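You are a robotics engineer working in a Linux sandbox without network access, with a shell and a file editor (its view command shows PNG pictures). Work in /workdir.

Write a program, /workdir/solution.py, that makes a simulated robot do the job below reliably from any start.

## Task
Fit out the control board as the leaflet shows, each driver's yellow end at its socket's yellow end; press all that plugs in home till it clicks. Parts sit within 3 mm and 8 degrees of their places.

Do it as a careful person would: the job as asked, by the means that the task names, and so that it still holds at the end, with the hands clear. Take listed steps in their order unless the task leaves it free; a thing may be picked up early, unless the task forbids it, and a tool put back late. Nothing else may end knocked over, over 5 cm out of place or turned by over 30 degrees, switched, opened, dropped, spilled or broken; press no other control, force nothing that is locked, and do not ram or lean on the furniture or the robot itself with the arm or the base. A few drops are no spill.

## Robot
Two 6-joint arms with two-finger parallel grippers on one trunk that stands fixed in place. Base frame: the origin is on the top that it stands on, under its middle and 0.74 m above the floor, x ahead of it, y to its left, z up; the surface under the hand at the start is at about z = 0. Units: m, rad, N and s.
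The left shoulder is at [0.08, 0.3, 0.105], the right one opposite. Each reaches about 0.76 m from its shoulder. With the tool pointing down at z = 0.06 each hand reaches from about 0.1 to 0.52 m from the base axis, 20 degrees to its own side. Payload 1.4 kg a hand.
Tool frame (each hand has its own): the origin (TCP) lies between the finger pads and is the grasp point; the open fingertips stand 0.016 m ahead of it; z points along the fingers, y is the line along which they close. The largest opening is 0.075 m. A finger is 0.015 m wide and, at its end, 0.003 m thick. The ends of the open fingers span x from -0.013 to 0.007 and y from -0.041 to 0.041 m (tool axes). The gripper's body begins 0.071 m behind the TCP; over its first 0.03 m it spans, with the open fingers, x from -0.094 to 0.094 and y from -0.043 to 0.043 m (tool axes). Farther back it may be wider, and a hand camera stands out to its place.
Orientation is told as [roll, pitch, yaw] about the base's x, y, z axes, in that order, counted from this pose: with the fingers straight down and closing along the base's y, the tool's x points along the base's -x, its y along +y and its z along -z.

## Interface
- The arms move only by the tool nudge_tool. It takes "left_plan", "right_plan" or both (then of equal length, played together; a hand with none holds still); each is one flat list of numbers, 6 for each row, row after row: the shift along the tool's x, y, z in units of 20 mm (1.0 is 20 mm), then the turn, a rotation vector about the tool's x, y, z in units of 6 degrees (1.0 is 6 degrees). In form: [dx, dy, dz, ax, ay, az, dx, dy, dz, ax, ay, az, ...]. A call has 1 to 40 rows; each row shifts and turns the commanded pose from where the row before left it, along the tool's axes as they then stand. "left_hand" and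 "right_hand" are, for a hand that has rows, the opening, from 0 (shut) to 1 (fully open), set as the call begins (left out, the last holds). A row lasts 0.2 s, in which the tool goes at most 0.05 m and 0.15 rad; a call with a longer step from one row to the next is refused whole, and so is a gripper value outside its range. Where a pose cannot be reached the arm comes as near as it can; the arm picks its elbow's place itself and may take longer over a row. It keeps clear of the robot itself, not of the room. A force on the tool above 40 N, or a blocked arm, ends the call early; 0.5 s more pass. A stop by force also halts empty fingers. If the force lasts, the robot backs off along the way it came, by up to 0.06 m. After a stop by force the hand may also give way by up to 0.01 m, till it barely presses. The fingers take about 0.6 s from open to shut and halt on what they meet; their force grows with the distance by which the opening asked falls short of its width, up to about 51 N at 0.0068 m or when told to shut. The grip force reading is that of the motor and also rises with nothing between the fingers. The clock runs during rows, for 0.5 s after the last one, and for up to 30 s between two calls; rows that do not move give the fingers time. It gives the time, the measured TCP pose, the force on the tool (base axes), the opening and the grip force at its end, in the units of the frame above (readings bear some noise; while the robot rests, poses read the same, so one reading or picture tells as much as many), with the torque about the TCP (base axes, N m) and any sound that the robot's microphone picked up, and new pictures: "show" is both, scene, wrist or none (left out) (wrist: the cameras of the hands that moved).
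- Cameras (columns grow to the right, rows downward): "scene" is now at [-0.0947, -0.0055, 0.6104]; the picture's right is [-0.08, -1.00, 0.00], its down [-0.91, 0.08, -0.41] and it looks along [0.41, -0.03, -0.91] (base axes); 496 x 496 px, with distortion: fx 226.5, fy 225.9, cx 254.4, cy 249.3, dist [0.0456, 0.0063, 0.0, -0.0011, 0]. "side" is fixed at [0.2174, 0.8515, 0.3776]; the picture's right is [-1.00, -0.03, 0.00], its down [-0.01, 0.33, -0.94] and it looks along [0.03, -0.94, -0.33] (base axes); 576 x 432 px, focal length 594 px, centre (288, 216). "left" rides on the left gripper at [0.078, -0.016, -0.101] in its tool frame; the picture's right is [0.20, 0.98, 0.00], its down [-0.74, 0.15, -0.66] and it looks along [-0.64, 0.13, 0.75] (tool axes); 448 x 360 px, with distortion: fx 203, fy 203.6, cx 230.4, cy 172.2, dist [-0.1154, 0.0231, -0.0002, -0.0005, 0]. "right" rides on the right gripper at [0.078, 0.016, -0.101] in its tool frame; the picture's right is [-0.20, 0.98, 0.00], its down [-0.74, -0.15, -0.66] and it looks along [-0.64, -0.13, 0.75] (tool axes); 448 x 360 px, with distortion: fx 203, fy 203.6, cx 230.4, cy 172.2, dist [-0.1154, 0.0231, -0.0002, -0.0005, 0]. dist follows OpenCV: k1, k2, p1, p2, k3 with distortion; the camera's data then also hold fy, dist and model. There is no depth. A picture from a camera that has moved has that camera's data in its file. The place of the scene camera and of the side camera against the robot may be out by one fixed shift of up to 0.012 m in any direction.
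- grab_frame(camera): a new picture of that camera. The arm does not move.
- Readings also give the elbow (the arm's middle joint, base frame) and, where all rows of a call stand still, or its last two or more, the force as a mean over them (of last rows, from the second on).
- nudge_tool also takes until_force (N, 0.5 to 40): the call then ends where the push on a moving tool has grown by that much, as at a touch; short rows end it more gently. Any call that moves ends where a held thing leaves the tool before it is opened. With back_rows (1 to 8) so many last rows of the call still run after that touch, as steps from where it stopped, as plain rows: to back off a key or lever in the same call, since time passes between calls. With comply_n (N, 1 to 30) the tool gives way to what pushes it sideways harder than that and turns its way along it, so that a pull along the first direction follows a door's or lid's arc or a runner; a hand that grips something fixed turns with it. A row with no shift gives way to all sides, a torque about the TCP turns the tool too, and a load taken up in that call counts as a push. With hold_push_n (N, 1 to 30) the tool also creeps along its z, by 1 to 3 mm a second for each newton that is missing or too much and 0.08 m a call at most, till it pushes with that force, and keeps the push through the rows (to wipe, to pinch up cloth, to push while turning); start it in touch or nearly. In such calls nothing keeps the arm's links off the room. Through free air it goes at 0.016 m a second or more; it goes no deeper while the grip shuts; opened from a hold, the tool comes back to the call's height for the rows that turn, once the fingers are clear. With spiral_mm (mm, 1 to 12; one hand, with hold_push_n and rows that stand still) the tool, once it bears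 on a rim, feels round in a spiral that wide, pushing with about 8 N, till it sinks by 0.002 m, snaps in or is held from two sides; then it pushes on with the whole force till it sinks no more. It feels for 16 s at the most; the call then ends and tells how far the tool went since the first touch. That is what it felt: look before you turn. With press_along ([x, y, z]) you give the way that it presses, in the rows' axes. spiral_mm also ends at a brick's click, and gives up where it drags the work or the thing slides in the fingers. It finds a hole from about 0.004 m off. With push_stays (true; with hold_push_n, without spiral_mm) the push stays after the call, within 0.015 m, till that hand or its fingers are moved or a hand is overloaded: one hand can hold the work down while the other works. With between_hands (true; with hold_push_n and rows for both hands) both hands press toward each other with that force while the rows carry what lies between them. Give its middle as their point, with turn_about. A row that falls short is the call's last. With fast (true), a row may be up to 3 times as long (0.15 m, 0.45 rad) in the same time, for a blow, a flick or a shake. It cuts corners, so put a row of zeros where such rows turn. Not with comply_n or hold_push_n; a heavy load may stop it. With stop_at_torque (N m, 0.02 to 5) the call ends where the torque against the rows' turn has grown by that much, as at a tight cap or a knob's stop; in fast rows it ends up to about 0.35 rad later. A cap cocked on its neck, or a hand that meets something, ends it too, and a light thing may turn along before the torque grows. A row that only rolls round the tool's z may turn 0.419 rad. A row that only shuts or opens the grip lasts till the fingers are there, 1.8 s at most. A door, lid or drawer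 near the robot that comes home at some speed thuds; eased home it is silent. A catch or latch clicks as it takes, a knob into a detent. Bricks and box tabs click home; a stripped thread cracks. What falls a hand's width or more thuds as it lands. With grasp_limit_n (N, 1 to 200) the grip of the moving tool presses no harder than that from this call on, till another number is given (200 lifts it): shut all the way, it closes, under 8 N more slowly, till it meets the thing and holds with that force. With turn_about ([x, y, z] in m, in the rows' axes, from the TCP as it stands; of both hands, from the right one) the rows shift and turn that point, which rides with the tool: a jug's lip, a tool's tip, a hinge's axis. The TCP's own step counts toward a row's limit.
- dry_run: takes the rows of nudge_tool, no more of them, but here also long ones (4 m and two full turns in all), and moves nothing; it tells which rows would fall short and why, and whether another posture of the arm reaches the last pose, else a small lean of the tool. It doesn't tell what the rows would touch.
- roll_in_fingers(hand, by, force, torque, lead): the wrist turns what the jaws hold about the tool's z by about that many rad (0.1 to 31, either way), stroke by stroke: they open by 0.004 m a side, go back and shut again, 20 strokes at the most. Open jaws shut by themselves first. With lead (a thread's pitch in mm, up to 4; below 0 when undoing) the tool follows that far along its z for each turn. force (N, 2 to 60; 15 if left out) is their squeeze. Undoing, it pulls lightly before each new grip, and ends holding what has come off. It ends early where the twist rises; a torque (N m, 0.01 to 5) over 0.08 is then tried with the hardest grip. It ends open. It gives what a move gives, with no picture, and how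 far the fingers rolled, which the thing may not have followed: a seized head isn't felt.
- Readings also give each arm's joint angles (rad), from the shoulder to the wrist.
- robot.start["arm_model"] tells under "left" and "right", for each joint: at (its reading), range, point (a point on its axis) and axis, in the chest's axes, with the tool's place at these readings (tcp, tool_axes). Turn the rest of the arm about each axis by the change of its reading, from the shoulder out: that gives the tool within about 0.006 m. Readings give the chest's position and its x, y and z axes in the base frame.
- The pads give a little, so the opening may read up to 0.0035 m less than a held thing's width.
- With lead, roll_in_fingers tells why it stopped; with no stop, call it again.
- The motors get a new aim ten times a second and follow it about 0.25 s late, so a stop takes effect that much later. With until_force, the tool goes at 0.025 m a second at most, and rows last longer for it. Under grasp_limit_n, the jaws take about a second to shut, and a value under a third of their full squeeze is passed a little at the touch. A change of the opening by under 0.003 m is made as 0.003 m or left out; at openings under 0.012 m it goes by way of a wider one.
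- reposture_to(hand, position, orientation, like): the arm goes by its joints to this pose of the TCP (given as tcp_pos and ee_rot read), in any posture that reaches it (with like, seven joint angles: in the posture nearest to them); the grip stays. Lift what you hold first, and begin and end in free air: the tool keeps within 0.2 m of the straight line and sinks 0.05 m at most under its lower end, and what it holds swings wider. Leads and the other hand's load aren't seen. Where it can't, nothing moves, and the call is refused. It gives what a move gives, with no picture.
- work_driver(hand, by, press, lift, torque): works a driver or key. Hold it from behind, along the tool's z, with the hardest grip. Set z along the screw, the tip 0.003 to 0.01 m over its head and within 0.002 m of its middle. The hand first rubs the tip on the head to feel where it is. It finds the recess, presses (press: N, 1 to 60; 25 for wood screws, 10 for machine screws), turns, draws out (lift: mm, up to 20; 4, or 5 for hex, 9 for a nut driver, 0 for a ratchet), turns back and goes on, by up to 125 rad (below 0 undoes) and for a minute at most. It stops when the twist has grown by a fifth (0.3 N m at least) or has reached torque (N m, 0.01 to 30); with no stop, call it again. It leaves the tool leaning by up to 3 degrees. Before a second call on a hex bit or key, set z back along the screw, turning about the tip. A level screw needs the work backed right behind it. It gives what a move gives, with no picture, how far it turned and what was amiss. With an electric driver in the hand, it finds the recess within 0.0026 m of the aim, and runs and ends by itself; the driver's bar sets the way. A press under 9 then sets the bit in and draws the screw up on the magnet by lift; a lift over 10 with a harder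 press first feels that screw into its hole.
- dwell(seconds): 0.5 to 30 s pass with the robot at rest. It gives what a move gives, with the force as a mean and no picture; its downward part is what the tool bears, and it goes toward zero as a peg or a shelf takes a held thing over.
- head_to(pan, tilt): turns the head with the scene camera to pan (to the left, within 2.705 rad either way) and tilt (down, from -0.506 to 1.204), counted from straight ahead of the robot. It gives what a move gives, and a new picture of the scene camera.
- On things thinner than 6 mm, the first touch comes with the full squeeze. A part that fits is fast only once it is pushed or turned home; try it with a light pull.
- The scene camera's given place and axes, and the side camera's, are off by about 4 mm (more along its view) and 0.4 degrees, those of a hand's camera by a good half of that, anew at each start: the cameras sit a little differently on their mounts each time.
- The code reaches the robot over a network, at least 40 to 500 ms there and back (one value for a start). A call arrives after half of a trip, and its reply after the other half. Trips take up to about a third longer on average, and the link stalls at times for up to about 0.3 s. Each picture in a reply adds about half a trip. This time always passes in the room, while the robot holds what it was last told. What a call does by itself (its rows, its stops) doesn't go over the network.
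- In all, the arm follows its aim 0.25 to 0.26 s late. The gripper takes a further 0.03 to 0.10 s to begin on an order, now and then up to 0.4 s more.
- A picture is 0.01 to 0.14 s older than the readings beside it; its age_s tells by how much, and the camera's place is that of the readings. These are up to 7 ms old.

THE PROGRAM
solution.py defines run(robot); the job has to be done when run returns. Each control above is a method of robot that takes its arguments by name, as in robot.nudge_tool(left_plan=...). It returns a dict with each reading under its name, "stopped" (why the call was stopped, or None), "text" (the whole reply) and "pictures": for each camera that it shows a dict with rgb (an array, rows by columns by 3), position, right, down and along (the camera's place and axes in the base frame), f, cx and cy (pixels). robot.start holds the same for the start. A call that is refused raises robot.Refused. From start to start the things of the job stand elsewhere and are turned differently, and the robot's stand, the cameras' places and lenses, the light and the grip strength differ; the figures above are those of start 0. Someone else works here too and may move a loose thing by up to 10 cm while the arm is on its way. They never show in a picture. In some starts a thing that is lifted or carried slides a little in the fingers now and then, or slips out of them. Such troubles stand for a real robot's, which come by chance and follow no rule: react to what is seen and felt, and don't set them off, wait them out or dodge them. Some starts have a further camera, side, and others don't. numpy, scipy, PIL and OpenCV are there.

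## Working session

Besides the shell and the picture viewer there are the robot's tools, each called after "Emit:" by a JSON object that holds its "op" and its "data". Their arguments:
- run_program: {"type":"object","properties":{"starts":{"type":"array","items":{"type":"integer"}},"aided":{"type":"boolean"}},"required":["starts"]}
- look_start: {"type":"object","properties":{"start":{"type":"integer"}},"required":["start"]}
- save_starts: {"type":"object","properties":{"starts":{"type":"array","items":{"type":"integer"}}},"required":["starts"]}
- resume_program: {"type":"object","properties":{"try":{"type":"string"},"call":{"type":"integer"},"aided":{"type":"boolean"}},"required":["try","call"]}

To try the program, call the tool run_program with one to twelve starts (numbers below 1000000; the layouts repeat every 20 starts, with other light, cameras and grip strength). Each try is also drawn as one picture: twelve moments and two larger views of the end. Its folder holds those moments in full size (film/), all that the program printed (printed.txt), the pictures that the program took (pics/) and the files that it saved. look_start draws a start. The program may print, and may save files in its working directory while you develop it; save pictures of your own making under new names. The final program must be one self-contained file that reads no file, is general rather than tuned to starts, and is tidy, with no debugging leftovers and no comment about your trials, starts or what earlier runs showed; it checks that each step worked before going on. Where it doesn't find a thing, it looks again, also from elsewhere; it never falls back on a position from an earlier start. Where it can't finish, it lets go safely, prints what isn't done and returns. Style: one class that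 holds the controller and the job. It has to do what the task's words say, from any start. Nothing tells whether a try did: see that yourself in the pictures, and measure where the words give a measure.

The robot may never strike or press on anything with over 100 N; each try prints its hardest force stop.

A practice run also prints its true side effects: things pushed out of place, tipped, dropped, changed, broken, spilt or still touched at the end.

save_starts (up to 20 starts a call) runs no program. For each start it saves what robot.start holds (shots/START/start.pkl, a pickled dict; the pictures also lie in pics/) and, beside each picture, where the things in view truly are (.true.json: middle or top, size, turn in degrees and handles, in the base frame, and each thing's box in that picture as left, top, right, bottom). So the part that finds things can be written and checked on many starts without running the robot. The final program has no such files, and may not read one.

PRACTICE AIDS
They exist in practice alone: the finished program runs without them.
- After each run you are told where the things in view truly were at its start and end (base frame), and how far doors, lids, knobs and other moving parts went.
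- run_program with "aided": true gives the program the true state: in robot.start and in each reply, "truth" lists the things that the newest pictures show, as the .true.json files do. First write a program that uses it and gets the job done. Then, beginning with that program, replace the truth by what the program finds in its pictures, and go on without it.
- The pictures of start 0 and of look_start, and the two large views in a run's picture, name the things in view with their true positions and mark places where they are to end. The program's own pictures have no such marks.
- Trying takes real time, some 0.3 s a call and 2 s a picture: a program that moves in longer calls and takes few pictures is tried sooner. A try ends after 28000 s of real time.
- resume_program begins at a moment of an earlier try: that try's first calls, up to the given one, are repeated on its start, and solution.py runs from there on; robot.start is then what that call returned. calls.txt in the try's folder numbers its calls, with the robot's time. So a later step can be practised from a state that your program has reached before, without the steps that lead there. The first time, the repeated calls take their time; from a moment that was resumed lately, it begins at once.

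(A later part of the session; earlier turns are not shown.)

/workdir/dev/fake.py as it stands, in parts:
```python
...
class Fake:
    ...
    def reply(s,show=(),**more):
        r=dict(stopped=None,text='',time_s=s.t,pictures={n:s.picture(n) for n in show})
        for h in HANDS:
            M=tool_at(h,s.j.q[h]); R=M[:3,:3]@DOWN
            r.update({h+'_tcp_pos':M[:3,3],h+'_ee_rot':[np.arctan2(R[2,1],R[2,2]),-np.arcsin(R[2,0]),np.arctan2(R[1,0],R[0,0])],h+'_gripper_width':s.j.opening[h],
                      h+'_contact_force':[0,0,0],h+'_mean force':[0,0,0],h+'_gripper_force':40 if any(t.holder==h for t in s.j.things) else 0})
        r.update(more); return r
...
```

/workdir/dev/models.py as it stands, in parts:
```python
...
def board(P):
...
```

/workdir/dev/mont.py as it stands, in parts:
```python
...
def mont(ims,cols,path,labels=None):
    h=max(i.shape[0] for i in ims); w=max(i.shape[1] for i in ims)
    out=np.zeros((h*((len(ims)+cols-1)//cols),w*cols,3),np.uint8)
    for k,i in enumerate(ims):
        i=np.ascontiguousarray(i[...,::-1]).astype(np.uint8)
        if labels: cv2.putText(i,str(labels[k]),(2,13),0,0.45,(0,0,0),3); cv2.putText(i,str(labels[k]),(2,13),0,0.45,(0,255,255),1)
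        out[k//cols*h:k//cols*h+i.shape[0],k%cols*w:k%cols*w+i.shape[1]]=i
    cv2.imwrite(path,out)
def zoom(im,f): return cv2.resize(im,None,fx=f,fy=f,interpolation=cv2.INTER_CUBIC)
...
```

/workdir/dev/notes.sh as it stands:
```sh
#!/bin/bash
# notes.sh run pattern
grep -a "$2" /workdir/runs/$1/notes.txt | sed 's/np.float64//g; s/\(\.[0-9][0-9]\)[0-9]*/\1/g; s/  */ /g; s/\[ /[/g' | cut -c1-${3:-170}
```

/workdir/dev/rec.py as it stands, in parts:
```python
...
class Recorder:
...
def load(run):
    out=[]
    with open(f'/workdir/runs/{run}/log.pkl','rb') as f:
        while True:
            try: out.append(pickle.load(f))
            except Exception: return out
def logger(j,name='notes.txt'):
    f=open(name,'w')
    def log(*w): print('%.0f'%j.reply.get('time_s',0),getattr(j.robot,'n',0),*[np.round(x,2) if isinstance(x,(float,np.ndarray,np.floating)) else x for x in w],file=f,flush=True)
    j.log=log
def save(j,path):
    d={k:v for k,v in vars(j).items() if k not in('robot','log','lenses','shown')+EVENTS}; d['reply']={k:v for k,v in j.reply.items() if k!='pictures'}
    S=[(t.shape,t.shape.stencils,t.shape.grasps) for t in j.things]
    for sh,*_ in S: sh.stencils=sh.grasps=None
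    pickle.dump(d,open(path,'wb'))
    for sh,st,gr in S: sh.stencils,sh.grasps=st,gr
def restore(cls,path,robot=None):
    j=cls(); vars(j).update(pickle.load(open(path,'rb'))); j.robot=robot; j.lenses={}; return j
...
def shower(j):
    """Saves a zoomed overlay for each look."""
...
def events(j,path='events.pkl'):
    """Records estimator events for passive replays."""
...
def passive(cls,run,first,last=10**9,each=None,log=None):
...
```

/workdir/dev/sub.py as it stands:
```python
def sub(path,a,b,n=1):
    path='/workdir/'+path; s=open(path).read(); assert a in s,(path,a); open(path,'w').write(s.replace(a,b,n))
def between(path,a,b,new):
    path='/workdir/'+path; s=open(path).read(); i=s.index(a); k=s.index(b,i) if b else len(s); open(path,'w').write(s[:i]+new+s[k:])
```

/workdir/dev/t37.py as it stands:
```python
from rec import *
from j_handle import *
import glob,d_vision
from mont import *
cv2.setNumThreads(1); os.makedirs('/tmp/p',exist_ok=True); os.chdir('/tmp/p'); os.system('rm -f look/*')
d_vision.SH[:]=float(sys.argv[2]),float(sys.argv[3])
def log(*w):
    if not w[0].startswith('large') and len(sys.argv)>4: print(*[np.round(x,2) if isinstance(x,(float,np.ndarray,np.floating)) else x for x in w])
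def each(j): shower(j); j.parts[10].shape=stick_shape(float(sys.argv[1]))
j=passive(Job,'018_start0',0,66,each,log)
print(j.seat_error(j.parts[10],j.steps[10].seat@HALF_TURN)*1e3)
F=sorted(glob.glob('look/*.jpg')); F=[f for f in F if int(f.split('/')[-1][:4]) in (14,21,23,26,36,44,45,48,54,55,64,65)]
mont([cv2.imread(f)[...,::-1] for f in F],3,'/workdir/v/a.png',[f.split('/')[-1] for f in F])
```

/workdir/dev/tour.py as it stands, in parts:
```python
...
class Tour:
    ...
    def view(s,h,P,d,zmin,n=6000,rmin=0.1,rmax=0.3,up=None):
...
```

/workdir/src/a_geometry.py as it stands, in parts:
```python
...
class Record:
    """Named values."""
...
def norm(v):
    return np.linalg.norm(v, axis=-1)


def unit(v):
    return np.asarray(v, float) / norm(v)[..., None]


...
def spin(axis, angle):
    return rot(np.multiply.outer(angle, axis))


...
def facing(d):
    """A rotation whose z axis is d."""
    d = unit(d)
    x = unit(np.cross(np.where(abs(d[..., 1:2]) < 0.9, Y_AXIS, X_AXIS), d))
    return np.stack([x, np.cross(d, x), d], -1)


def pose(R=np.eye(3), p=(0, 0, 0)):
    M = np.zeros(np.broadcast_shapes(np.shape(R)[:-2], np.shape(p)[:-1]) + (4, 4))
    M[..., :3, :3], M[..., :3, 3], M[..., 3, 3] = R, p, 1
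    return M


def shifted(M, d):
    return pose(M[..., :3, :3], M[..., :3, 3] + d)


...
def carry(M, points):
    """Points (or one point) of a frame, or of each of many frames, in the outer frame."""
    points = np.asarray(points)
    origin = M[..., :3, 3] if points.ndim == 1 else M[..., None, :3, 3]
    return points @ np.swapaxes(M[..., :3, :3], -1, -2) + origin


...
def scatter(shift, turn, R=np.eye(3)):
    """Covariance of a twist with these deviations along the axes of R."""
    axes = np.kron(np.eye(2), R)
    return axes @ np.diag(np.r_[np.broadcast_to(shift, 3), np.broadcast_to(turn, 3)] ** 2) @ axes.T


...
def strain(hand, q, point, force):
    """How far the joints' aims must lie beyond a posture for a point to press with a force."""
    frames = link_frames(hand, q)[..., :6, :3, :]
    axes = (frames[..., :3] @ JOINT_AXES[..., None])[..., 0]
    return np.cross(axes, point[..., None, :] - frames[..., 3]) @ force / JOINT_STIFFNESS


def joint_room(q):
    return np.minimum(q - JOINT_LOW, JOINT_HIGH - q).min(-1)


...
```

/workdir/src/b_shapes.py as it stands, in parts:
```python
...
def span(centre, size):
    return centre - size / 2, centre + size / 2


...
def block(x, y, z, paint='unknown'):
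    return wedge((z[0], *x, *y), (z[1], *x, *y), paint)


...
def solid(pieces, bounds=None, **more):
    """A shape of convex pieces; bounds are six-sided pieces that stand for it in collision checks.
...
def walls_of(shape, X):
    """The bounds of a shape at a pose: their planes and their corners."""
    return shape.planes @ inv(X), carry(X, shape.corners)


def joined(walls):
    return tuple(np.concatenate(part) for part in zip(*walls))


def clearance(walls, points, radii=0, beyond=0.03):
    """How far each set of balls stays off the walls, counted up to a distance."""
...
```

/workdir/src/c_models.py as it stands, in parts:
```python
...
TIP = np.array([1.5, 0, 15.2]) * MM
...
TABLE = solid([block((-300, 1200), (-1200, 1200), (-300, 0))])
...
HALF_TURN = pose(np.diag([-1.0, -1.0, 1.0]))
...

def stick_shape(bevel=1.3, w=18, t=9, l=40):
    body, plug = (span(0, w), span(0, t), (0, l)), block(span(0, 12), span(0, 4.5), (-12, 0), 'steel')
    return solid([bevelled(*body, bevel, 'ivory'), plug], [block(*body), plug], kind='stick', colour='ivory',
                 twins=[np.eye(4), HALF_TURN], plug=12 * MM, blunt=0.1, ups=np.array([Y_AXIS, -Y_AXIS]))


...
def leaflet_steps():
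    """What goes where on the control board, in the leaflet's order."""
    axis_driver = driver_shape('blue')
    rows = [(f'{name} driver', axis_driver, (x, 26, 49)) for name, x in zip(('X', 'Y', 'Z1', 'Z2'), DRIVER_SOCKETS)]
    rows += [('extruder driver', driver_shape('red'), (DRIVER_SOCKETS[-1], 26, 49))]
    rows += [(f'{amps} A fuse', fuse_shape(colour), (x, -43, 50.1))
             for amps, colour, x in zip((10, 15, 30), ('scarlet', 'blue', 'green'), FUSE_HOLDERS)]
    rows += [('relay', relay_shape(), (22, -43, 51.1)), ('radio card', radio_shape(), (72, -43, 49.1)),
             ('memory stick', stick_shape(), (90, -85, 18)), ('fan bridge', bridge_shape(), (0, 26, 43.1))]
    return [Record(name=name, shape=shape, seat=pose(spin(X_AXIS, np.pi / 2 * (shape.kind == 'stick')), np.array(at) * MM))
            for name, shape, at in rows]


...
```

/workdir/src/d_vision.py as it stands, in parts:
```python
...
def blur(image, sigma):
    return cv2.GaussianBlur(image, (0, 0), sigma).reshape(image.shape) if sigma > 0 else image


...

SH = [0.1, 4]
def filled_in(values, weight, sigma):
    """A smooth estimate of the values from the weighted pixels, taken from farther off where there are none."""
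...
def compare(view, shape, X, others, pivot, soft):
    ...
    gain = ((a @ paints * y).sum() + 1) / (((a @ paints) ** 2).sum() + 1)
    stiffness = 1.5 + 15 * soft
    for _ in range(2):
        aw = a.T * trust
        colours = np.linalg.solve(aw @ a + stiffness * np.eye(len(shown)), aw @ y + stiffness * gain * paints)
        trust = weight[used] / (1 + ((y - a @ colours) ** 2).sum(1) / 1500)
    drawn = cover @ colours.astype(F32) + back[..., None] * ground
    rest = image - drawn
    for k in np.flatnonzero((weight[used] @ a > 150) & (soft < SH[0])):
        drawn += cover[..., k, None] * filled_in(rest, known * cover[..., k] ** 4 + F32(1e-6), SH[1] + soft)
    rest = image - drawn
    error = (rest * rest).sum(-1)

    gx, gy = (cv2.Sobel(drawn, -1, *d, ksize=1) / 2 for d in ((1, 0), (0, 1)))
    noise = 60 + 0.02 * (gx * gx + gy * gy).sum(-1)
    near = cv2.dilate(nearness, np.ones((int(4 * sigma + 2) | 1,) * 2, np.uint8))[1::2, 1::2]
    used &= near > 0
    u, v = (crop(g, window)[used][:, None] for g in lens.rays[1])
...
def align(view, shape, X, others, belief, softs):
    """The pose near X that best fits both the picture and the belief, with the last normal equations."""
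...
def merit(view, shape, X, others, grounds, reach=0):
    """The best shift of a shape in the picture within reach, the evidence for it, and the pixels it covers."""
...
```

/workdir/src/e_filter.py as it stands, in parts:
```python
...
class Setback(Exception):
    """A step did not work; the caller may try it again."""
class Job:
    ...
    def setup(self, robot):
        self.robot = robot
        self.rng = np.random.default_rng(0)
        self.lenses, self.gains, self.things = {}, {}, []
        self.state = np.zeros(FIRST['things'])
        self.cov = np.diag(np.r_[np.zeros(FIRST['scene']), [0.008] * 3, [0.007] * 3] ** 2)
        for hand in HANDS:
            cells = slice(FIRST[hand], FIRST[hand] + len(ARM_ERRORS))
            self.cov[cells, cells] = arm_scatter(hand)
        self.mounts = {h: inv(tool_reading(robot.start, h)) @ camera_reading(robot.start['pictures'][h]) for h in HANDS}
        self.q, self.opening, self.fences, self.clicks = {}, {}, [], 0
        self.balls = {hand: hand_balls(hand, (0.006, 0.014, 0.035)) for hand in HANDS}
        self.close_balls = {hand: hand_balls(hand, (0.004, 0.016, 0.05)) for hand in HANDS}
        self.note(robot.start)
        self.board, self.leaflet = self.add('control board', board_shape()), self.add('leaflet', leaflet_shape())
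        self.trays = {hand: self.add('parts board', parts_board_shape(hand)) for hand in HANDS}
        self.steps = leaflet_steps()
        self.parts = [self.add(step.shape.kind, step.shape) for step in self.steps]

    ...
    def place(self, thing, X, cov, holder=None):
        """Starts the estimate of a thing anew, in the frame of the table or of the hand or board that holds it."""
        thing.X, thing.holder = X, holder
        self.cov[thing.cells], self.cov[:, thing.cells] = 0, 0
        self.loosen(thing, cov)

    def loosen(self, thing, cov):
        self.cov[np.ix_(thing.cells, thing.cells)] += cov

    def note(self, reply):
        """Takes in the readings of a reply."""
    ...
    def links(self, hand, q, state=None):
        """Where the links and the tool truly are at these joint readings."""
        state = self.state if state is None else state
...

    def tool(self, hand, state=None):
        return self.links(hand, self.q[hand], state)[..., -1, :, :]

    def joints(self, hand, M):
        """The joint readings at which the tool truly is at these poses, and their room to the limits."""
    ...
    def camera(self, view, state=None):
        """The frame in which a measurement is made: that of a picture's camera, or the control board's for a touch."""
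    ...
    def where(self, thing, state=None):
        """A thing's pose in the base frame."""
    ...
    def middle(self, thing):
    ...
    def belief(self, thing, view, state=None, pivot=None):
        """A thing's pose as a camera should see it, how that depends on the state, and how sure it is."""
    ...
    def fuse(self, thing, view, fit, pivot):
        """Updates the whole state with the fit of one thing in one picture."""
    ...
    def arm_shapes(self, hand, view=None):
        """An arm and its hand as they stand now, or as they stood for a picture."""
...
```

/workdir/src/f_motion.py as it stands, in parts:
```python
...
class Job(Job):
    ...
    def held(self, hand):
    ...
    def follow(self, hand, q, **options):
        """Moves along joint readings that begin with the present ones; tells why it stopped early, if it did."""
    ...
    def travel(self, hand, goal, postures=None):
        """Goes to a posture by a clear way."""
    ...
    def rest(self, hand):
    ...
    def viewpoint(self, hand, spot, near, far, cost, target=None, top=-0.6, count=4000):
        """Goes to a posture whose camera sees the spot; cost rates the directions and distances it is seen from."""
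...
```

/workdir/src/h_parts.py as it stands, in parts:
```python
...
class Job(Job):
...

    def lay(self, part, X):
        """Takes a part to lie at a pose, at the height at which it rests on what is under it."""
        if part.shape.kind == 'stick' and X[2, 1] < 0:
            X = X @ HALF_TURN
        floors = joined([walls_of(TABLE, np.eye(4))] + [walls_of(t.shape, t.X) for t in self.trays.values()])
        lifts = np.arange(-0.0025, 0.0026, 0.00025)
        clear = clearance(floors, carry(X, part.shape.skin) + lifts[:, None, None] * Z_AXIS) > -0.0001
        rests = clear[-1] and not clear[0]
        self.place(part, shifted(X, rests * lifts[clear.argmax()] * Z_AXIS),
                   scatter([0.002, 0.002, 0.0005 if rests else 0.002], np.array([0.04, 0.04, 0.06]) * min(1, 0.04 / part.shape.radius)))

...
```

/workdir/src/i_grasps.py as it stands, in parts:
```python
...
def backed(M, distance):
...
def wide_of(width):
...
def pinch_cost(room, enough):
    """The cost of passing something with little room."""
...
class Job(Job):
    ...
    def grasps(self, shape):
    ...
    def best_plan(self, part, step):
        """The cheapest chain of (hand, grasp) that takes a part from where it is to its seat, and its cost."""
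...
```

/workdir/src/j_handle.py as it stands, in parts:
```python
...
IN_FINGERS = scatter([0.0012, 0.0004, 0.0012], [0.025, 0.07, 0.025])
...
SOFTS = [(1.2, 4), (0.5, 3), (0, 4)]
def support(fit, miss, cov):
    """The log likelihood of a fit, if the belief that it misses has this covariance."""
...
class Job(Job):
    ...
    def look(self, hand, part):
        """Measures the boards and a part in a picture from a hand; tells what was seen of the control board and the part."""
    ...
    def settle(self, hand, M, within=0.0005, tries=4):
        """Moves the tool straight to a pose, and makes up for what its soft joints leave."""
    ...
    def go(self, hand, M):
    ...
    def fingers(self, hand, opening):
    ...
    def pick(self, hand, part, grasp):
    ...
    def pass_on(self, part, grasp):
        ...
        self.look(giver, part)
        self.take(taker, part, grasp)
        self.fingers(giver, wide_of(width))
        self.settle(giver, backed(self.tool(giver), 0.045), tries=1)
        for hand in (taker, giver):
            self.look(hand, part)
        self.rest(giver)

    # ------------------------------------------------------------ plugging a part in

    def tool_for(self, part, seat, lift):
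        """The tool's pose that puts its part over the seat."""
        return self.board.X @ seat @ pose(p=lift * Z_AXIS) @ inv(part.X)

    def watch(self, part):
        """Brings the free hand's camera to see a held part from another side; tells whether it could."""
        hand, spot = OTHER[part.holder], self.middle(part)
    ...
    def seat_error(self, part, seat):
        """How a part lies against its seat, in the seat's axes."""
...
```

View /workdir/v/a.png

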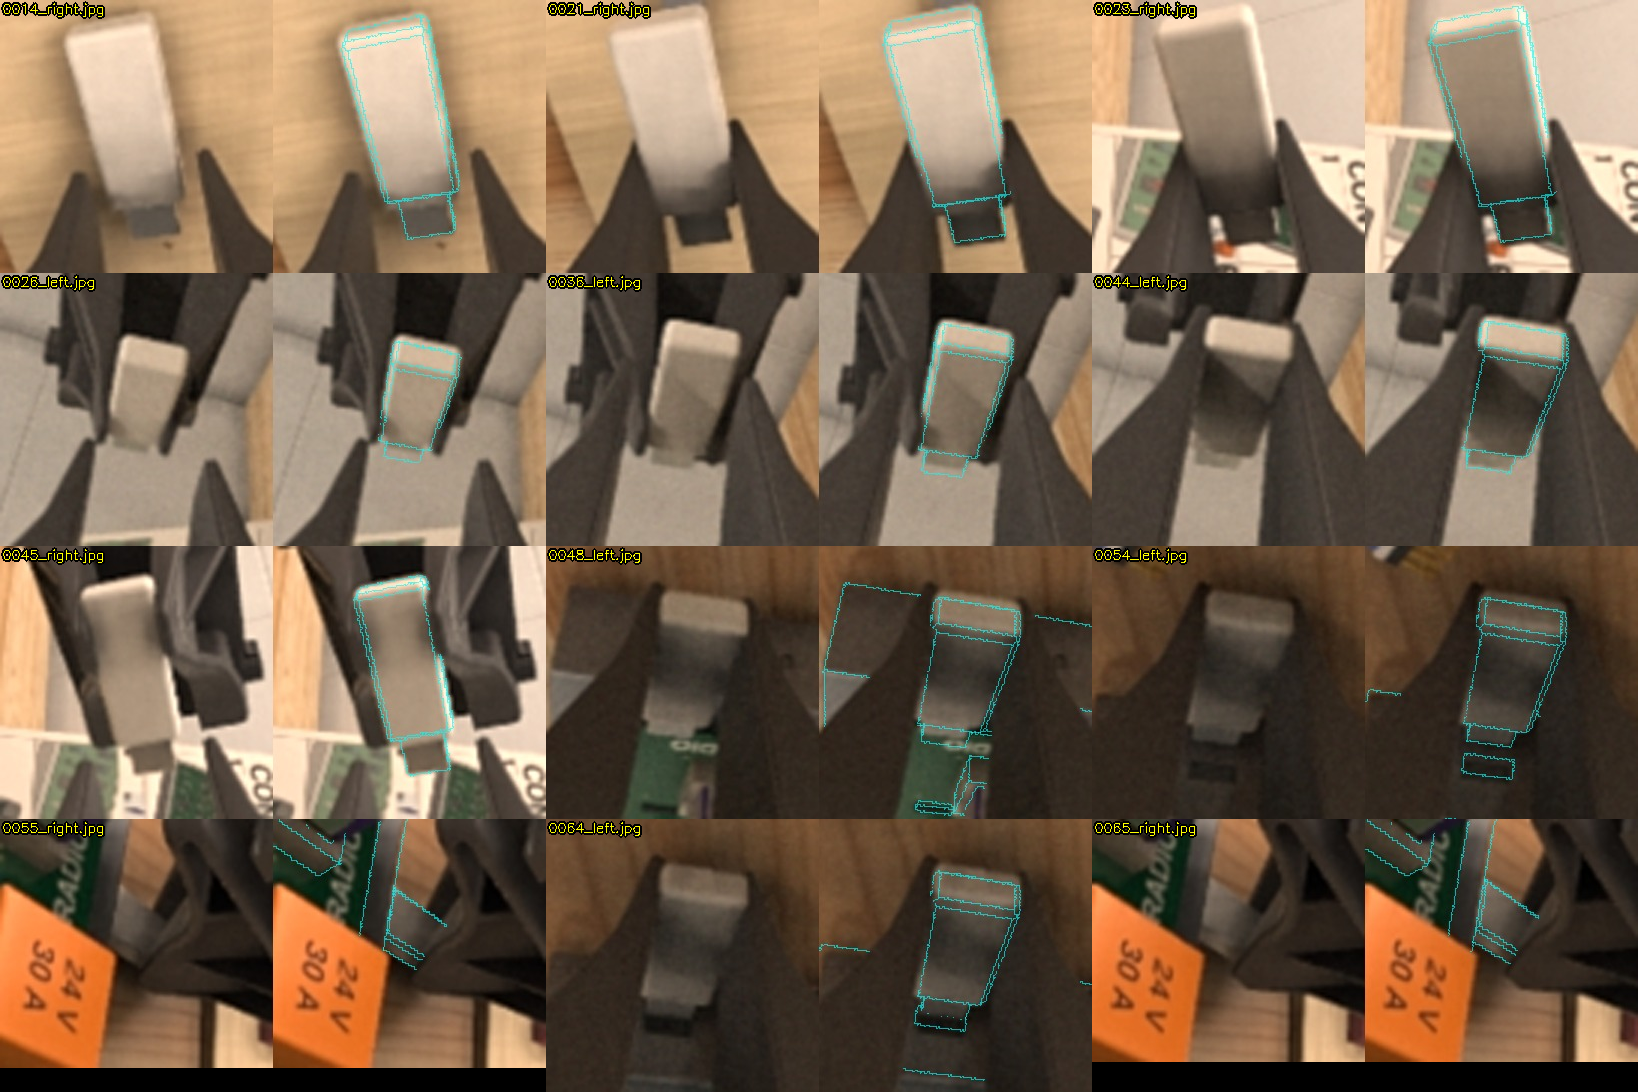

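```bash
cd /workdir; python3 - <<'E'
import sys; sys.path[:0]=['/workdir/dev']
from sub import *
between('src/j_handle.py',"        fits = [align(view, shape, belief.X, others, belief, SOFTS[1:])]","    def look",'''        near = align(view, shape, belief.X, others, belief, SOFTS[1:])
        fits = [fit for fit in [near] + [align(view, shape, start, others, wide, SOFTS) for start in (belief.X, X)] if fit]
        for fit in fits:
            fit.colour = merit(view, shape, fit.X, others, grounds)[1]
        fit = max(fits, key=lambda fit: fit.colour + fit.edges + 0.12 * area * (fit is near), default=None)
        if fit is None:
            return None
        # A part's outline tells little of its distance and of how it leans toward the camera.
        doubt = scatter([1e-4, 1e-4, norm(belief.pivot) * MM / shape.radius], np.array([0.8, 0.8, 0.15]) * MM / shape.radius,
                        facing(belief.pivot))
        fit.pull, fit.info = (np.linalg.solve(np.eye(6) + fit.info @ doubt, term) for term in (fit.pull, fit.info))
        miss = gap(fit.X, belief.X, belief.pivot)
        odds = support(fit, miss, wide.cov) - support(fit, miss, belief.cov)
        self.log('part', part.name, part.holder, view.name, 'near' if fit is near else 'wide', 'area', int(area), 'colour', fit.colour / area, 'edges', fit.edges / area, 'miss', miss * 1e3, 'odds', odds)
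        if max(fit.colour + 0.5 * fit.edges, fit.edges + 0.3 * area * (part.holder in HANDS)) < 0.2 * area:
            return False
        if odds > 4 and fit is not near:
            self.loosen(part, slip)
        self.fuse(part, view, fit, belief.pivot)
        return True

''')
E
for v in "1.3 0.1 4" "1.3 0.6 3" "1.3 2 3" "0.9 0.6 3" "0.9 0.1 4" "0.9 0.6 2"; do echo $v; python3 dev/t37.py $v v| sed 's/  */ /g' > /tmp/o.txt; tail -1 /tmp/o.txt; awk '/^part/{e+=$11; if($5=="wide")w++} END{print e,w}' /tmp/o.txt; done;  python3 dev/t37.py 0.9 0.6 3 v | sed 's/  */ /g'
```

```text
1.3 0.1 4
[ -0.67 1.38 5.68 1.35 -19.65 -11.12]
-0.08 5
1.3 0.6 3
[ -0.77 1.44 5.69 -7.17 -16.99 -7.75]
1.51 4
1.3 2 3
[ -0.79 1.39 5.79 -5.59 -16.67 -7.23]
1.74 4
0.9 0.6 3
[ -0.77 1.31 5.37 -2.23 -19.35 -12.3 ]
1.75 1
0.9 0.1 4
[ -0.67 1.33 5.36 0.37 -21.46 -11.59]
0.07 2
0.9 0.6 2
[ 0.67 9.95 9.59 5.74 -37.28 -12.25]
3.9 4
part stick None right wide area 1489 colour 1.37 edges 0.46 miss [ 2.25 2.24 1.83 -18.36 10.12 -3.13] odds -1.67
part stick None right near area 1950 colour 1.26 edges 0.06 miss [-0.12 0.66 -1.92 17.78 -2.83 0.4 ] odds -6.53
part stick None right near area 1930 colour 1.31 edges 0.02 miss [-0.08 0.44 -1.38 13. -2.95 -2.42] odds -7.14
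part stick right right near area 2252 colour 0.98 edges 0.08 miss [ -0.07 1.05 -0.65 -10.64 6.83 9.31] odds -2.35
part stick right right near area 2250 colour -0.4 edges 0.15 miss [-0.06 0.01 -0.14 -3.23 15.22 6.93] odds -5.53
part stick right left near area 742 colour 0.04 edges 0.72 miss [-0.1 -1.61 -0.57 -1.95 -1.05 5.97] odds -2.44
part stick right left near area 1082 colour -0.2 edges 0.39 miss [ 0.25 -0.18 0.03 0.81 -1.38 3.4 ] odds -4.19
part stick right left near area 1093 colour -0.13 edges 0.53 miss [-0.02 -0.04 0.07 -1.35 0.25 -1.5 ] odds -4.79
part stick left left near area 1254 colour -0.88 edges 0.16 miss [-0.03 -0.19 -0.57 7.15 15.71 -3.23] odds -2.59
part stick left right near area 1419 colour 0.03 edges 0.32 miss [-0.14 0.03 -0.01 3.56 -2.47 9.89] odds -2.99
part stick left left near area 1239 colour -0.54 edges -0.12 miss [-0.03 -0.11 -0.21 5.77 -0.16 3.07] odds -3.57
part stick left left near area 1239 colour -0.77 edges -0.11 miss [-0.06 -0.16 -0.07 -5.5 -0.43 0.15] odds -4.76
part stick left right near area 324 colour -0.62 edges -0.4 miss [-0.5 0.87 0.21 2.8 -0.51 -1.25] odds -1.34
part stick left left near area 1237 colour -0.47 edges -0.07 miss [-0.06 -0.07 -0.15 -8.75 -2.06 1.35] odds -5.23
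part stick left right near area 356 colour -0.48 edges -0.44 miss [-0.31 0.51 0.16 0.77 -2.72 -1.53] odds -2.06
[ -0.77 1.31 5.37 -2.23 -19.35 -12.3 ]
```

```bash
cd /workdir; python3 - <<'E'
import sys; sys.path[:0]=['/workdir/dev']
from sub import *
sub('src/d_vision.py',"(soft < SH[0])):","(soft < 1)):")
sub('src/d_vision.py',"SH[1] + soft)","3 + soft)")
sub('src/d_vision.py',"SH = [0.1, 4]\n","")
between('src/c_models.py',"def stick_shape","    return solid([bev",'''def stick_shape():
    body, plug = (span(0, 18), span(0, 9), (0, 40)), block(span(0, 12), span(0, 4.5), (-12, 0), 'steel')
''')
sub('src/c_models.py',"*body, bevel,","*body, 0.9,")
E
cat > dev/t37.py <<'E'
from rec import *
from j_handle import *
from mont import *
cv2.setNumThreads(1)
def each(j): j.parts[10].shape=stick_shape()
for last in (54,61,63,65,68):
    j=passive(Job,'018_start0',0,last,each); p=j.parts[10]
    print(last,j.seat_error(p,j.steps[10].seat@HALF_TURN)*1e3, j.middle(p)*1e3, j.board.X[:3,3]*1e3,np.degrees(np.arctan2(j.board.X[1,0],j.board.X[0,0])))
L=load('018_start0'); g=lambda k:np.clip((L[k][2]['pictures']['left']['rgb'][40:170,170:290]/255.)**.5*330,0,255).astype(np.uint8)
mont([zoom(g(k),4) for k in (54,64,69)],3,'v/a.png')
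E
python3 dev/t37.py
```

```text
54 [ -0.58   8.28  13.43   8.04 -15.08  -2.15] [193.06 104.33  12.91] [246.59 -29.9    3.01] 162.82433924522326
61 [ -0.37   2.71  11.14   9.65 -16.13  -4.61] [192.59 102.1   18.51] [246.59 -29.88   3.01] 162.8246636076405
63 [ -0.     3.29  11.53  26.31 -14.69  -8.81] [193.06 102.35  18.16] [246.59 -29.88   3.01] 162.8246636076405
65 [ -0.21   3.33  10.95  21.88 -14.18  -9.95] [192.71 101.86  18.06] [246.6  -29.88   3.01] 162.8253125733437
68 [ -2.72  -2.43  -5.57 -45.83 -12.44  -5.61] [185.47  86.8   22.88] [246.6  -29.88   3.01] 162.8253125733437
```

View /workdir/v/a.png

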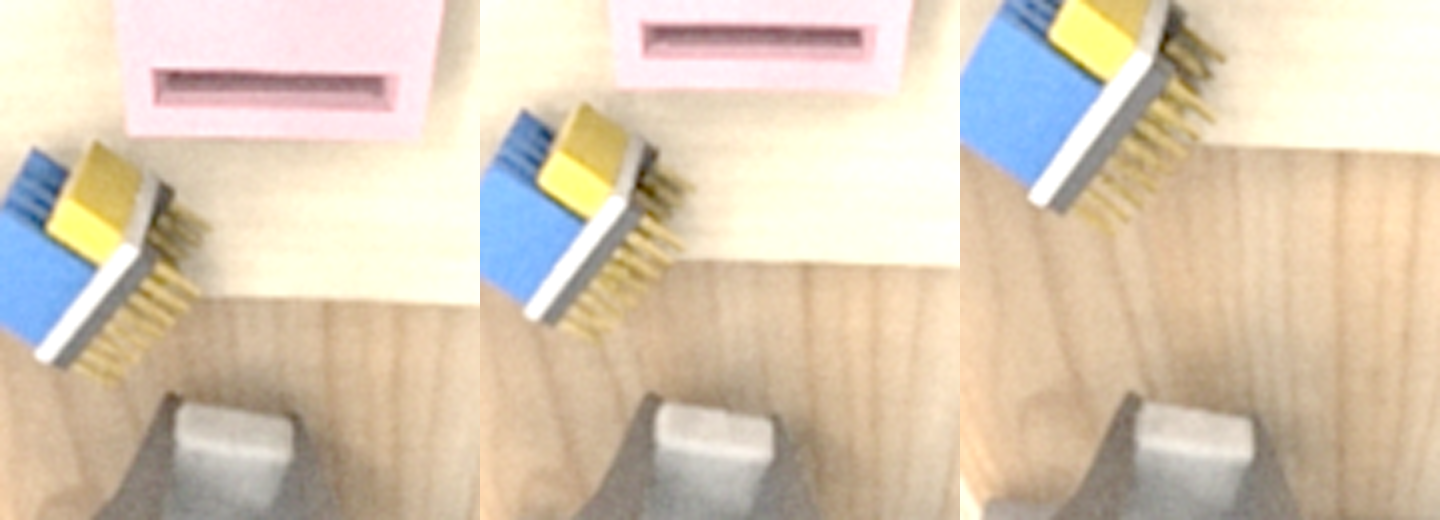

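```bash
cd /workdir; python3 - <<'E'
import sys; sys.path[:0]=['/workdir/dev']
from sub import *
between('src/j_handle.py',"    # ------------------------------------------------------------ plugging a part in",None,'''    def set_down(self, part, count=4000):
        """Lays a held part on a free spot of the table or of a parts board."""
        hand, shape, spread = part.holder, part.shape, part.shape.radius + 0.015
        R = facing(0.4 * self.rng.normal(size=(count, 3)) - Z_AXIS) @ spin(Z_AXIS, self.rng.uniform(-np.pi, np.pi, count))
        X = pose(R @ part.X[:3, :3])
        spots = np.c_[self.rng.uniform((0.17, -0.4), (0.45, 0.4), (count, 2)), self.rng.choice([0, 0.009], count)]
        points = carry(X, shape.verts)
        X = shifted(X, spots - np.c_[points.mean(1)[:, :2], points[..., 2].min(1) - 0.002])
        M = X @ inv(part.X)
        q, reach = self.joints(hand, np.array([M, backed(M, 0.035), shifted(M, 0.04 * Z_AXIS)]))
        cost = pinch_cost(reach.min(0), 0.3) + 3 * norm(spots - (0.3, 0, 0)) - 3 * (X[:, 2, :3] @ shape.ups.T).max(1)
        walls, floors = self.walls(None), self.floors()
        for k in [k for k in np.argsort(cost) if reach[:, k].min() > 0.06][:600]:
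            patch = np.c_[carry(X[k], shape.skin)[:, :2], np.full(len(shape.skin), spots[k, 2])]
            around = (patch + 0.012 * np.array([X_AXIS, -X_AXIS, Y_AXIS, -Y_AXIS])[:, None]).reshape(-1, 3)
            if (clearance(walls, around + 0.002 * Z_AXIS) > 0 > clearance(floors, patch[:, None] - 0.002 * Z_AXIS).max()
                    and self.room(hand, q[:, k], walls, wide_of(part.grasp.width), False).min() > 0.001):
                self.rest(OTHER[hand])
                self.travel(hand, q[2, k])
                self.settle(hand, M[k], 0.001)
                self.let_go(part, None)
                part.X = None
                return
        raise Setback(f'there is no free spot for the {part.name}')

    def let_go(self, part, holder):
        """Opens the fingers round a part that the table or the control board bears, and draws them back."""
        hand = part.holder
        self.release(part, holder)
        self.fingers(hand, wide_of(part.grasp.width))
        self.settle(hand, backed(self.tool(hand), 0.035), tries=1)

    def release(self, part, holder):
        self.place(part, (inv(self.board.X) if holder else np.eye(4)) @ self.where(part), scatter(0.001, 0.04), holder)

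    def shown(self, view, part):
        pass
''')
sub('src/j_handle.py',"hand, shape, spread = part.holder, part.shape, part.shape.radius + 0.015","hand, shape = part.holder, part.shape")
sub('src/h_parts.py',"        floors = joined([walls_of(TABLE, np.eye(4))] + [walls_of(t.shape, t.X) for t in self.trays.values()])\n","")
sub('src/h_parts.py',"clearance(floors,","clearance(self.floors(),")
sub('src/h_parts.py','''        if part.shape.kind == 'stick' and X[2, 1] < 0:
            X = X @ HALF_TURN
''','''        if part.shape.kind == 'stick' and X[2, 1] < 0:
            X = X @ HALF_TURN
''')
sub('src/h_parts.py',"    def lay(self",'''    def floors(self):
        return joined([walls_of(TABLE, np.eye(4))] + [walls_of(t.shape, t.X) for t in self.trays.values()])

    def lay(self''')
sub('src/e_filter.py',"self.q, self.opening, self.fences, self.clicks = {}, {}, [], 0","self.q, self.opening, self.aims, self.fences, self.clicks = {}, {}, {}, [], 0")
sub('src/c_models.py',"Record(name=name, shape=shape, seat=","Record(name=name, shape=shape, part=None, done=False, seat=")
E
cat > src/k_plug.py <<'E'
from j_handle import *

SEARCH_GRID = np.stack(np.meshgrid(*[np.arange(-16, 17) * 0.00025] * 2), -1)
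PLAY = dict(driver=1.1, fuse=1.1, relay=1, radio=0.7, stick=0.7, bridge=0.8)
IN_MOUTH, HOME = 0.003, 0.002


class Job(Job):
    # ------------------------------------------------------------ pressing

    def press(self, hand, point, way, travel, forces):
        """Moves the tool along a way and presses there ever harder, till it clicks or gives way. The push stays."""
        clicks, touch = self.clicks, self.joints(hand, shifted(self.tool(hand), way * travel))[0]
        path = self.leg(hand, self.q[hand], touch, 0.004)
        for force in forces:
            aim = touch + strain(hand, touch, point, way * force)
            if joint_room(aim) < 0.01:
                break
            self.aims[hand] = aim
            stopped = self.follow(hand, np.r_[path, self.leg(hand, path[-1], aim, 0.008, 0.04)[1:], [aim] * 2])
            gone, path = gap(self.tool(hand), self.links(hand, touch)[-1], point), aim[None]
            self.log('press', hand, force, np.array(self.reply.get(hand + '_mean force', 0)), gone * 1e3, self.reply.get('heard', ''))
            if stopped:
                del self.aims[hand]
                raise Setback(f'the {hand} hand was stopped: {stopped}')
            if self.clicks > clicks or norm(gone[:3]) > 0.012:
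                break

    def ease(self, hand):
        """Takes the push off a hand."""
        if hand in self.aims:
            self.follow(hand, self.leg(hand, self.aims.pop(hand), self.q[hand], 0.02, 0.08))

    def fingertips(self, hand, points, way, depth, walls, extra=0):
        """The best pose, in the board's frame, for shut fingers to press on one of these points; it must be free at a depth."""
        R = facing(way + 0.25 * self.rng.normal(size=points.shape)) @ spin(Z_AXIS, self.rng.uniform(-np.pi, np.pi, len(points)))
        tips = TIP + np.clip((way @ R)[:, :1] * 0.03, -0.004, 0.004) * X_AXIS
        M = pose(R, points - (R @ tips[..., None])[..., 0])
        q, reach = self.joints(hand, np.array([shifted(M, depth * way), shifted(M, -0.03 * way)]))
        aim = strain(hand, q[0], points, 28 * way)
        cost = 2 * norm(aim) + pinch_cost(reach.min(0), 0.25) + extra
        order = [k for k in np.argsort(cost) if reach[:, k].min() > 0.05 and joint_room(q[0, k] + aim[k]) > 0.03]
        other = joined([walls_of(*shape) for shape in self.arm_shapes(OTHER[hand])])
        for first in range(0, len(order), 60):
            some = np.array(order[first:first + 60])
            room = np.minimum(self.room(hand, q[0, some], walls, 0), self.room(hand, q[:, some], other, 0).min(0) - 0.022)
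            if room.max() > 0.002:
                k = some[np.argmin(np.where(room > 0.002, cost[some] + pinch_cost(room, 0.008), np.inf))]
                return Record(cost=cost[k], hand=hand, M=inv(self.board.X) @ M[k], point=carry(inv(M[k]), points[k]))
        return Record(cost=np.inf)

    def press_with_tips(self, tips, part, way, forces):
        """Brings shut fingers to their pose, looking on the way, and presses."""
        hand = tips.hand
        self.fingers(hand, 0)
        self.go(hand, shifted(self.board.X @ tips.M, -0.025 * way))
        for back in (0.008, 0.002):
            self.look(hand, part)
            self.settle(hand, shifted(self.board.X @ tips.M, -back * way), 0.001)
        self.press(hand, carry(self.tool(hand), tips.point), way, 0.003, forces)

    def lift_off(self, hand, way):
        self.ease(hand)
        self.settle(hand, shifted(self.tool(hand), -0.025 * way), tries=1)

    def hold_board(self, hand, part, seat, count=6000):
        """Holds the control board down, as near as may be to the line of a level push; tells whether the hand could."""
        spots = np.c_[self.rng.uniform((-0.02, -0.068), (0.108, 0.068), (count, 2)), np.full(count, 0.04)]
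        tips = self.fingertips(hand, carry(self.board.X, spots), -Z_AXIS, -0.005, self.walls(None), 20 * abs(spots[:, 0] - seat[0, 3]))
        self.log('hold', hand, tips.cost, tips.M[:3, 3] if np.isfinite(tips.cost) else '')
        if np.isfinite(tips.cost):
            self.press_with_tips(tips, part, -Z_AXIS, [10, 28])
        return np.isfinite(tips.cost)

    # ------------------------------------------------------------ plugging a part in

    def tool_for(self, part, seat, lift, aside=(0, 0)):
        """The tool's pose that puts its part over the seat."""
        return self.board.X @ seat @ pose(p=[*aside, lift]) @ inv(part.X)

    def on_seat(self, part, seat):
        """A part's pose in the frame of its seat."""
        return inv(self.board.X @ seat) @ self.where(part)

    def rise(self, part, seat):
        """How far a part's highest side still stands off its seat."""
        return carry(self.on_seat(part, seat), part.shape.verts * [1, 1, 0])[:, 2].max()

    def watch(self, part):
        """Brings the free hand's camera to see a held part from another side; tells whether it could."""
        hand, spot = OTHER[part.holder], self.middle(part)
        own = unit(carry(self.tool(part.holder), self.mounts[part.holder][:3, 3]) - spot)
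        try:
            self.viewpoint(hand, spot, 0.11, 0.3, lambda side, far: 3 * (side @ own) ** 2 + 3 * (side[:, 2] - 0.45) ** 2 + 10 * far,
                           part, -0.72, 12000)
        except Setback:
            return False
        return True

    def bear(self, part, seat):
        """Takes in that a part stands on the rim of its socket."""
        X, axis = seat @ pose(p=part.shape.plug * Z_AXIS), np.r_[seat[:3, 2], 0, 0, 0]
        self.loosen(part, IN_FINGERS / 2)
        self.fuse(part, self.board, Record(X=X, info=np.outer(axis, axis) / 0.0006 ** 2, pull=np.zeros(6)), X[:3, 3])

    def likeliest(self, part, seat, misses):
        """Where to aim beside the seat, when the part did not go in with the tool at these poses in the seat's frame."""
        cov = seat[:3, :2].T @ self.belief(part, self.board, pivot=seat[:3, 3]).cov[:3, :3] @ seat[:3, :2]
        cov += (0.0004 + 0.00015 * len(misses)) ** 2 * np.eye(2)
        chance = np.exp(-(SEARCH_GRID @ np.linalg.inv(cov) * SEARCH_GRID).sum(-1) / 2)
        for M in misses:
            chance *= 1 - 0.9 * np.exp(-(norm(SEARCH_GRID - (M @ part.X)[:2, 3]) / MM / PLAY[part.shape.kind]) ** 4)
        return SEARCH_GRID.reshape(-1, 2)[blur(chance, 2).argmax()]

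    def push(self, part, travel, forces):
        hand, X = part.holder, self.where(part)
        self.press(hand, X[:3, 3], -X[:3, 2], travel, forces)
        self.ease(hand)

    def enter(self, part, seat, aside):
        """Sets a held part lightly on its socket, and again if it lands wide of the aim."""
        plug = part.shape.plug
        for _ in range(4):
            self.settle(part.holder, self.tool_for(part, seat, plug + 0.0015, aside), 0.0005, 6)
            self.push(part, 0.004, [5])
            self.log('PECK', aside * 1e3, gap(self.on_seat(part, seat), np.eye(4), np.zeros(3)) * 1e3)
            wide = norm(self.on_seat(part, seat)[:2, 3] - aside) > 0.8 * MM * PLAY[part.shape.kind]
            if not wide or self.rise(part, seat) < plug - IN_MOUTH:
                return

    def plug_in(self, part, seat):
        """Brings a held part to its socket, feels for the way in, presses and lets go; tells whether it clicked."""
        hand, helper, shape = part.holder, OTHER[part.holder], part.shape
        self.rest(helper)
        self.go(hand, shifted(self.tool_for(part, seat, shape.plug + 0.004), 0.035 * Z_AXIS))
        self.look(hand, part)
        self.settle(hand, self.tool_for(part, seat, shape.plug + 0.004), 0.001)
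        sure, eyes, misses, clicks = self.look(hand, part).board, [hand], [], self.clicks
        for attempt in range(8):
            if attempt == (1 if sure and shape.kind not in ('stick', 'bridge') else 0) and self.watch(part):
                self.look(helper, part)
                eyes.append(helper)
            if attempt == 0 and shape.kind == 'stick' and self.hold_board(helper, part, seat):
                eyes = [hand]
            self.enter(part, seat, self.likeliest(part, seat, misses))
            misses.append(inv(self.board.X @ seat) @ self.tool(hand))
            for stroke in range(3):
                rise = self.rise(part, seat)
                if self.clicks > clicks or stroke and not HOME < rise < shape.plug - IN_MOUTH:
                    break
                self.push(part, 0, [10, 14, 18, 22 + 2 * (attempt > 1)] if shape.kind != 'bridge' else [8, 12])
            for eye in eyes * (self.clicks == clicks):
                self.look(eye, part)
            self.log('SEAT', attempt, self.clicks > clicks, gap(self.on_seat(part, seat), np.eye(4), np.zeros(3)) * 1e3, self.rise(part, seat) * 1e3)
            if self.clicks > clicks or self.rise(part, seat) < shape.plug - IN_MOUTH:
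                break
            self.bear(part, seat)
        else:
            self.settle(hand, self.tool_for(part, seat, shape.plug + 0.012), tries=1)
            raise Setback(f'the {part.name} does not go in')
        if helper in self.aims:
            self.lift_off(helper, -Z_AXIS)
        self.let_go(part, 'board')
        return self.clicks > clicks

    def press_home(self, part, seat):
        """Presses on the top of a part that stands in its socket; tells whether it clicked."""
        for hand in HANDS:
            self.rest(hand)
        way, clicks, top = -(self.board.X @ seat)[:3, 2], self.clicks, carry(self.where(part), part.shape.top)
        walls, depth = self.walls(None, [part]), max(self.rise(part, seat), 0) + 0.001
        tips = min((self.fingertips(hand, np.tile(top, (1500, 1)), way, depth, walls) for hand in HANDS), key=lambda tips: tips.cost)
        if not np.isfinite(tips.cost):
            raise Setback(f'no hand can press on the {part.name}')
        self.press_with_tips(tips, part, way, [12, 18, 22, 26, 30, 34])
        self.lift_off(tips.hand, way)
        return self.clicks > clicks
E
cat > src/l_job.py <<'E'
from k_plug import *


class Job(Job):
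    def fit(self, step):
        for _ in range(8):
            parts = [p for p in self.parts if p.shape is step.shape and p.holder != 'board' and p.X is not None]
            if not parts:
                return False
            part = max(parts, key=lambda p: p.holder is not None)
            plan = self.best_plan(part, step)
            if not np.isfinite(plan.cost):
                return False
            self.log('PLAN', step.name, plan.cost, plan.hands, [g.cost for g in plan.grasps])
            try:
                if part.holder is None:
                    self.pick(plan.hands[0], part, plan.grasps[0])
                elif len(plan.hands) > 1:
                    self.pass_on(part, plan.grasps[1])
                else:
                    clicked = self.plug_in(part, plan.grasps[0].seat)
                    self.look(plan.hands[0], part)
                    self.log('END', gap(self.on_seat(part, plan.grasps[0].seat), np.eye(4), np.zeros(3)) * 1e3)
                    return clicked
            except Setback as trouble:
                self.log('SETBACK', trouble)
                return False
        return False
E
cat > solution.py <<'E'
import sys; sys.path[:0]=['/workdir/dev']
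from rec import *
from l_job import *
def run(robot):
    cv2.setNumThreads(1); robot=Recorder(robot); j=restore(Job,'/workdir/runs/017_start0/job_469.pkl',robot); logger(j); shower(j); j.note(robot.start); events(j)
    j.aims={}; j.parts[10].shape=j.steps[10].shape=stick_shape(); j.parts[11].shape.plug=.0164
    for k in (10,11):
        save(j,f'job_{robot.n}.pkl'); step=j.steps[k]
        ok=j.fit(step); print(step.name,ok)
        if not ok and any(j.held(h) for h in HANDS): break
E
python3 -c "import solution"
```

```text
(no output)
```

Emit:
{"op": "resume_program", "data": {"try": "017_start0", "call": 469}}

```text
start 0: the program ran to its end; ended at 852 s after 89 calls; force stops 1, the hardest at 42 N; side effects: cb stick is still touched; picture: runs/019_start0/film.png
truly, at the start (base frame, m): control board middle [0.248, -0.03, 0.03], turned 163.0 degrees; fan bridge middle [0.382, -0.28, 0.029], turned -72.0 degrees; axis driver module middle [0.199, 0.319, 0.017], turned 88.0 degrees; axis driver module middle [0.347, 0.221, 0.017], turned -110.0 degrees; axis driver module middle [0.188, 0.164, 0.017], turned 136.0 degrees; axis driver module middle [0.232, 0.29, 0.017], turned 90.0 degrees; extruder driver module middle [0.35, 0.343, 0.017], turned -101.0 degrees; blade fuse middle [0.222, -0.245, 0.011], turned 73.0 degrees; blade fuse middle [0.296, -0.297, 0.011], turned 169.0 degrees; blade fuse middle [0.228, -0.191, 0.011], turned -109.0 degrees; bed relay middle [0.405, 0.246, 0.023], turned 2.0 degrees; radio card middle [0.348, 0.187, 0.033], turned -95.0 degrees; memory stick middle [0.237, -0.385, 0.02], turned -90.0 degrees; parts board middle [0.295, -0.305, 0.01], turned -90.0 degrees; parts board middle [0.293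, 0.248, 0.01], turned -95.0 degrees; leaflet middle [0.565, -0.043, 0.133], turned -91.0 degrees
truly, at the end (base frame, m): control board middle [0.248, -0.03, 0.03], turned 163.0 degrees; fan bridge middle [0.382, -0.28, 0.029], turned -72.0 degrees; axis driver module middle [0.199, 0.319, 0.017], turned 88.0 degrees; axis driver module middle [0.346, 0.221, 0.017], turned -110.0 degrees; axis driver module middle [0.179, 0.161, 0.017], turned 145.0 degrees; axis driver module middle [0.307, -0.077, 0.063], turned 163.0 degrees; extruder driver module middle [0.349, 0.342, 0.017], turned -101.0 degrees; blade fuse middle [0.345, -0.015, 0.056], turned 163.0 degrees; blade fuse middle [0.296, -0.297, 0.011], turned 169.0 degrees; blade fuse middle [0.261, -0.243, 0.011], turned -137.0 degrees; bed relay middle [0.239, 0.017, 0.062], turned -17.0 degrees; radio card middle [0.192, 0.032, 0.065], turned 163.0 degrees; memory stick middle [0.208, 0.1, 0.023], turned -14.0 degrees; parts board middle [0.292, 0.248, 0.01], turned -95.0 degrees; parts board middle [0.295, -0.305, 0.01], turned -90.0 degrees; leaflet middle [0.565, -0.043, 0.133], turned -91.0 degrees
memory stick False
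```

```bash
cd /workdir; dev/notes.sh 019_start0 "" 200 | grep -v "large parts" | tail -42
```

```text
768 35 settle left 3 [-0.18 0.19 -0.7 2.1 4.16 -0.09]
769 36 large control board left doubt 1.96 agree 6 6 cost 0.82 miss [-0.05 0.04 -0.08 1.22 1.2 -0.81] chi 0.71
769 36 part stick right left near area 1937 colour -0.05 edges 0.04 miss [0.07 0.08 0.16 -1.2 -0.67 1.23] odds -4.7
773 40 settle left 3 [0.02 -0.07 -0.82 4.38 -0.45 0.95]
774 41 shut left 16.8 18.0 51.0
777 43 settle right 0 [0.74 -1.27 -2.86 -1.04 0.79 -2.55]
778 44 part stick left left near area 2386 colour 0.08 edges 0.06 miss [0.4 -0.21 0.15 0.68 2.33 0.46] odds -2.37
779 45 large control board right doubt 1.85 agree 12 13 cost 0.58 miss [-0.48 0.82 0.29 -2.83 -1.29 0.15] chi 1.9
779 45 part stick left right wide area 1356 colour -0.07 edges -0.28 miss [2.22 8.22 8.75 368.68 -91.04 -35.5 ] odds 169.7
783 46 PLAN memory stick 1.01 ['left'] [(1.00)]
792 48 large-no control board left doubt 3.04 agree 0 5
792 48 part stick left left near area 2401 colour 0.78 edges 0.13 miss [0.16 -0.09 0.89 12.65 -0.94 -1.35] odds -4.79
796 52 settle left 3 [-1.26 -1.56 0.19 -2.65 6.22 -0.55]
797 53 large-no control board left doubt 4.36 agree 2 5
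797 53 part stick left left near area 2406 colour 0.07 edges 0.21 miss [0.03 -0.1 0.68 9.32 -1.5 -1.75] odds -5.65
804 55 large control board right doubt 5.86 agree 5 7 cost 0.65 miss [0.24 0.01 0.91 -1.21 2.42 0.33] chi 1.06
804 55 part stick left right wide area 256 colour 1.17 edges 1.22 miss [3.35 4.37 -2.98 -168.63 -1.33 -182.9 ] odds 43.87
804 55 hold right 0.36 [0.09 0.04 0.06]
810 58 large control board right doubt 5.31 agree 8 10 cost 0.67 miss [-0.22 0.92 0.68 -1.8 1.71 -2.8 ] chi 2.03
810 58 part stick left right wide area 756 colour 2.06 edges 0.53 miss [-3.32 0.79 -0.38 10.99 33.64 31.9 ] odds 0.83
814 62 settle right 3 [-0.25 -1.71 -0.42 -3.01 5.05 2.63]
815 63 large control board right doubt 4.5 agree 7 10 cost 0.57 miss [-0.41 -0.03 -0.31 -0.48 -1.08 -1.37] chi 0.97
815 63 part stick left right wide area 523 colour 2.11 edges 0.88 miss [-2.28 0.6 -0.28 4.18 -1.31 10.49] odds 2.26
818 65 settle right 2 [-0.33 -0. -0.1 3.75 0.05 3.61]
820 66 press right 10 [-0.02 -0.15 14.67] [0.18 -0.06 2.01 2.88 -5.43 2.4 ] 
822 67 press right 28 [-0.49 0.6 27.43] [-0.34 -3.15 -3.4 -13.85 -0.93 4.41] 
828 73 settle left 5 [-8.24 1.56 0.69 2.38 37.45 -7.46]
830 74 press left 5 [9.27 10.4 13.29] [-2.45 -2.08 1.93 -7.19 14.81 0.91] 
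830 75 PECK [0. 0.] [6.08 0.94 8.75 5.14 -13.09 -16.86]
832 76 press left 10 [10.37 15.44 14.34] [0.01 -1.98 2.57 -12.11 -1.09 3.94] 
834 77 press left 14 [11.71 21.61 15.18] [0.38 -2.76 3.27 -14.92 -0.03 2.95] 
835 78 press left 18 [14.41 24.76 12.6 ] [0.33 -3.16 3.76 -15.22 -0.85 4.45] 
837 79 press left 22 [15.51 29.19 13.77] [0.38 -3.65 4.2 -19.27 -0.3 5.96] 
840 81 press left 10 [11.81 17.19 13.72] [-0.83 -1.57 1.23 -7.18 0.61 2. ] 
842 82 press left 14 [11.6 23.03 15.28] [-0.68 -1.96 1.51 -9.64 -0.37 0.97] 
843 83 press left 18 [13.81 25.29 14.08] [-0.66 -2.43 2.06 -10.39 3.59 -1.97] 
845 84 press left 22 [14.54 29.68 14.85] [-0.45 -3.23 2.69 -10.76 5.57 -1.92] 
848 86 press left 10 [12.76 20.28 12.35] [-0. -1.59 1.52 -4.34 -0.38 3. ] 
850 87 press left 14 [11.71 24.01 13.51] [-0.04 -1.98 1.69 -5.4 2.74 1.56] 
851 88 press left 18 [14.08 25.74 14.78] [-0.25 -2.56 2.19 -8.79 2.05 1.53] 
852 89 press left 22 0 [7.27 0.28 1. 10.19 -29.24 12.11] 
852 89 SETBACK the left hand was stopped: stopped in row 3 (left hand): the force on the tool passed its limit at 42 N (the readings are from after the stop); the commanded pose is now the measured on
```

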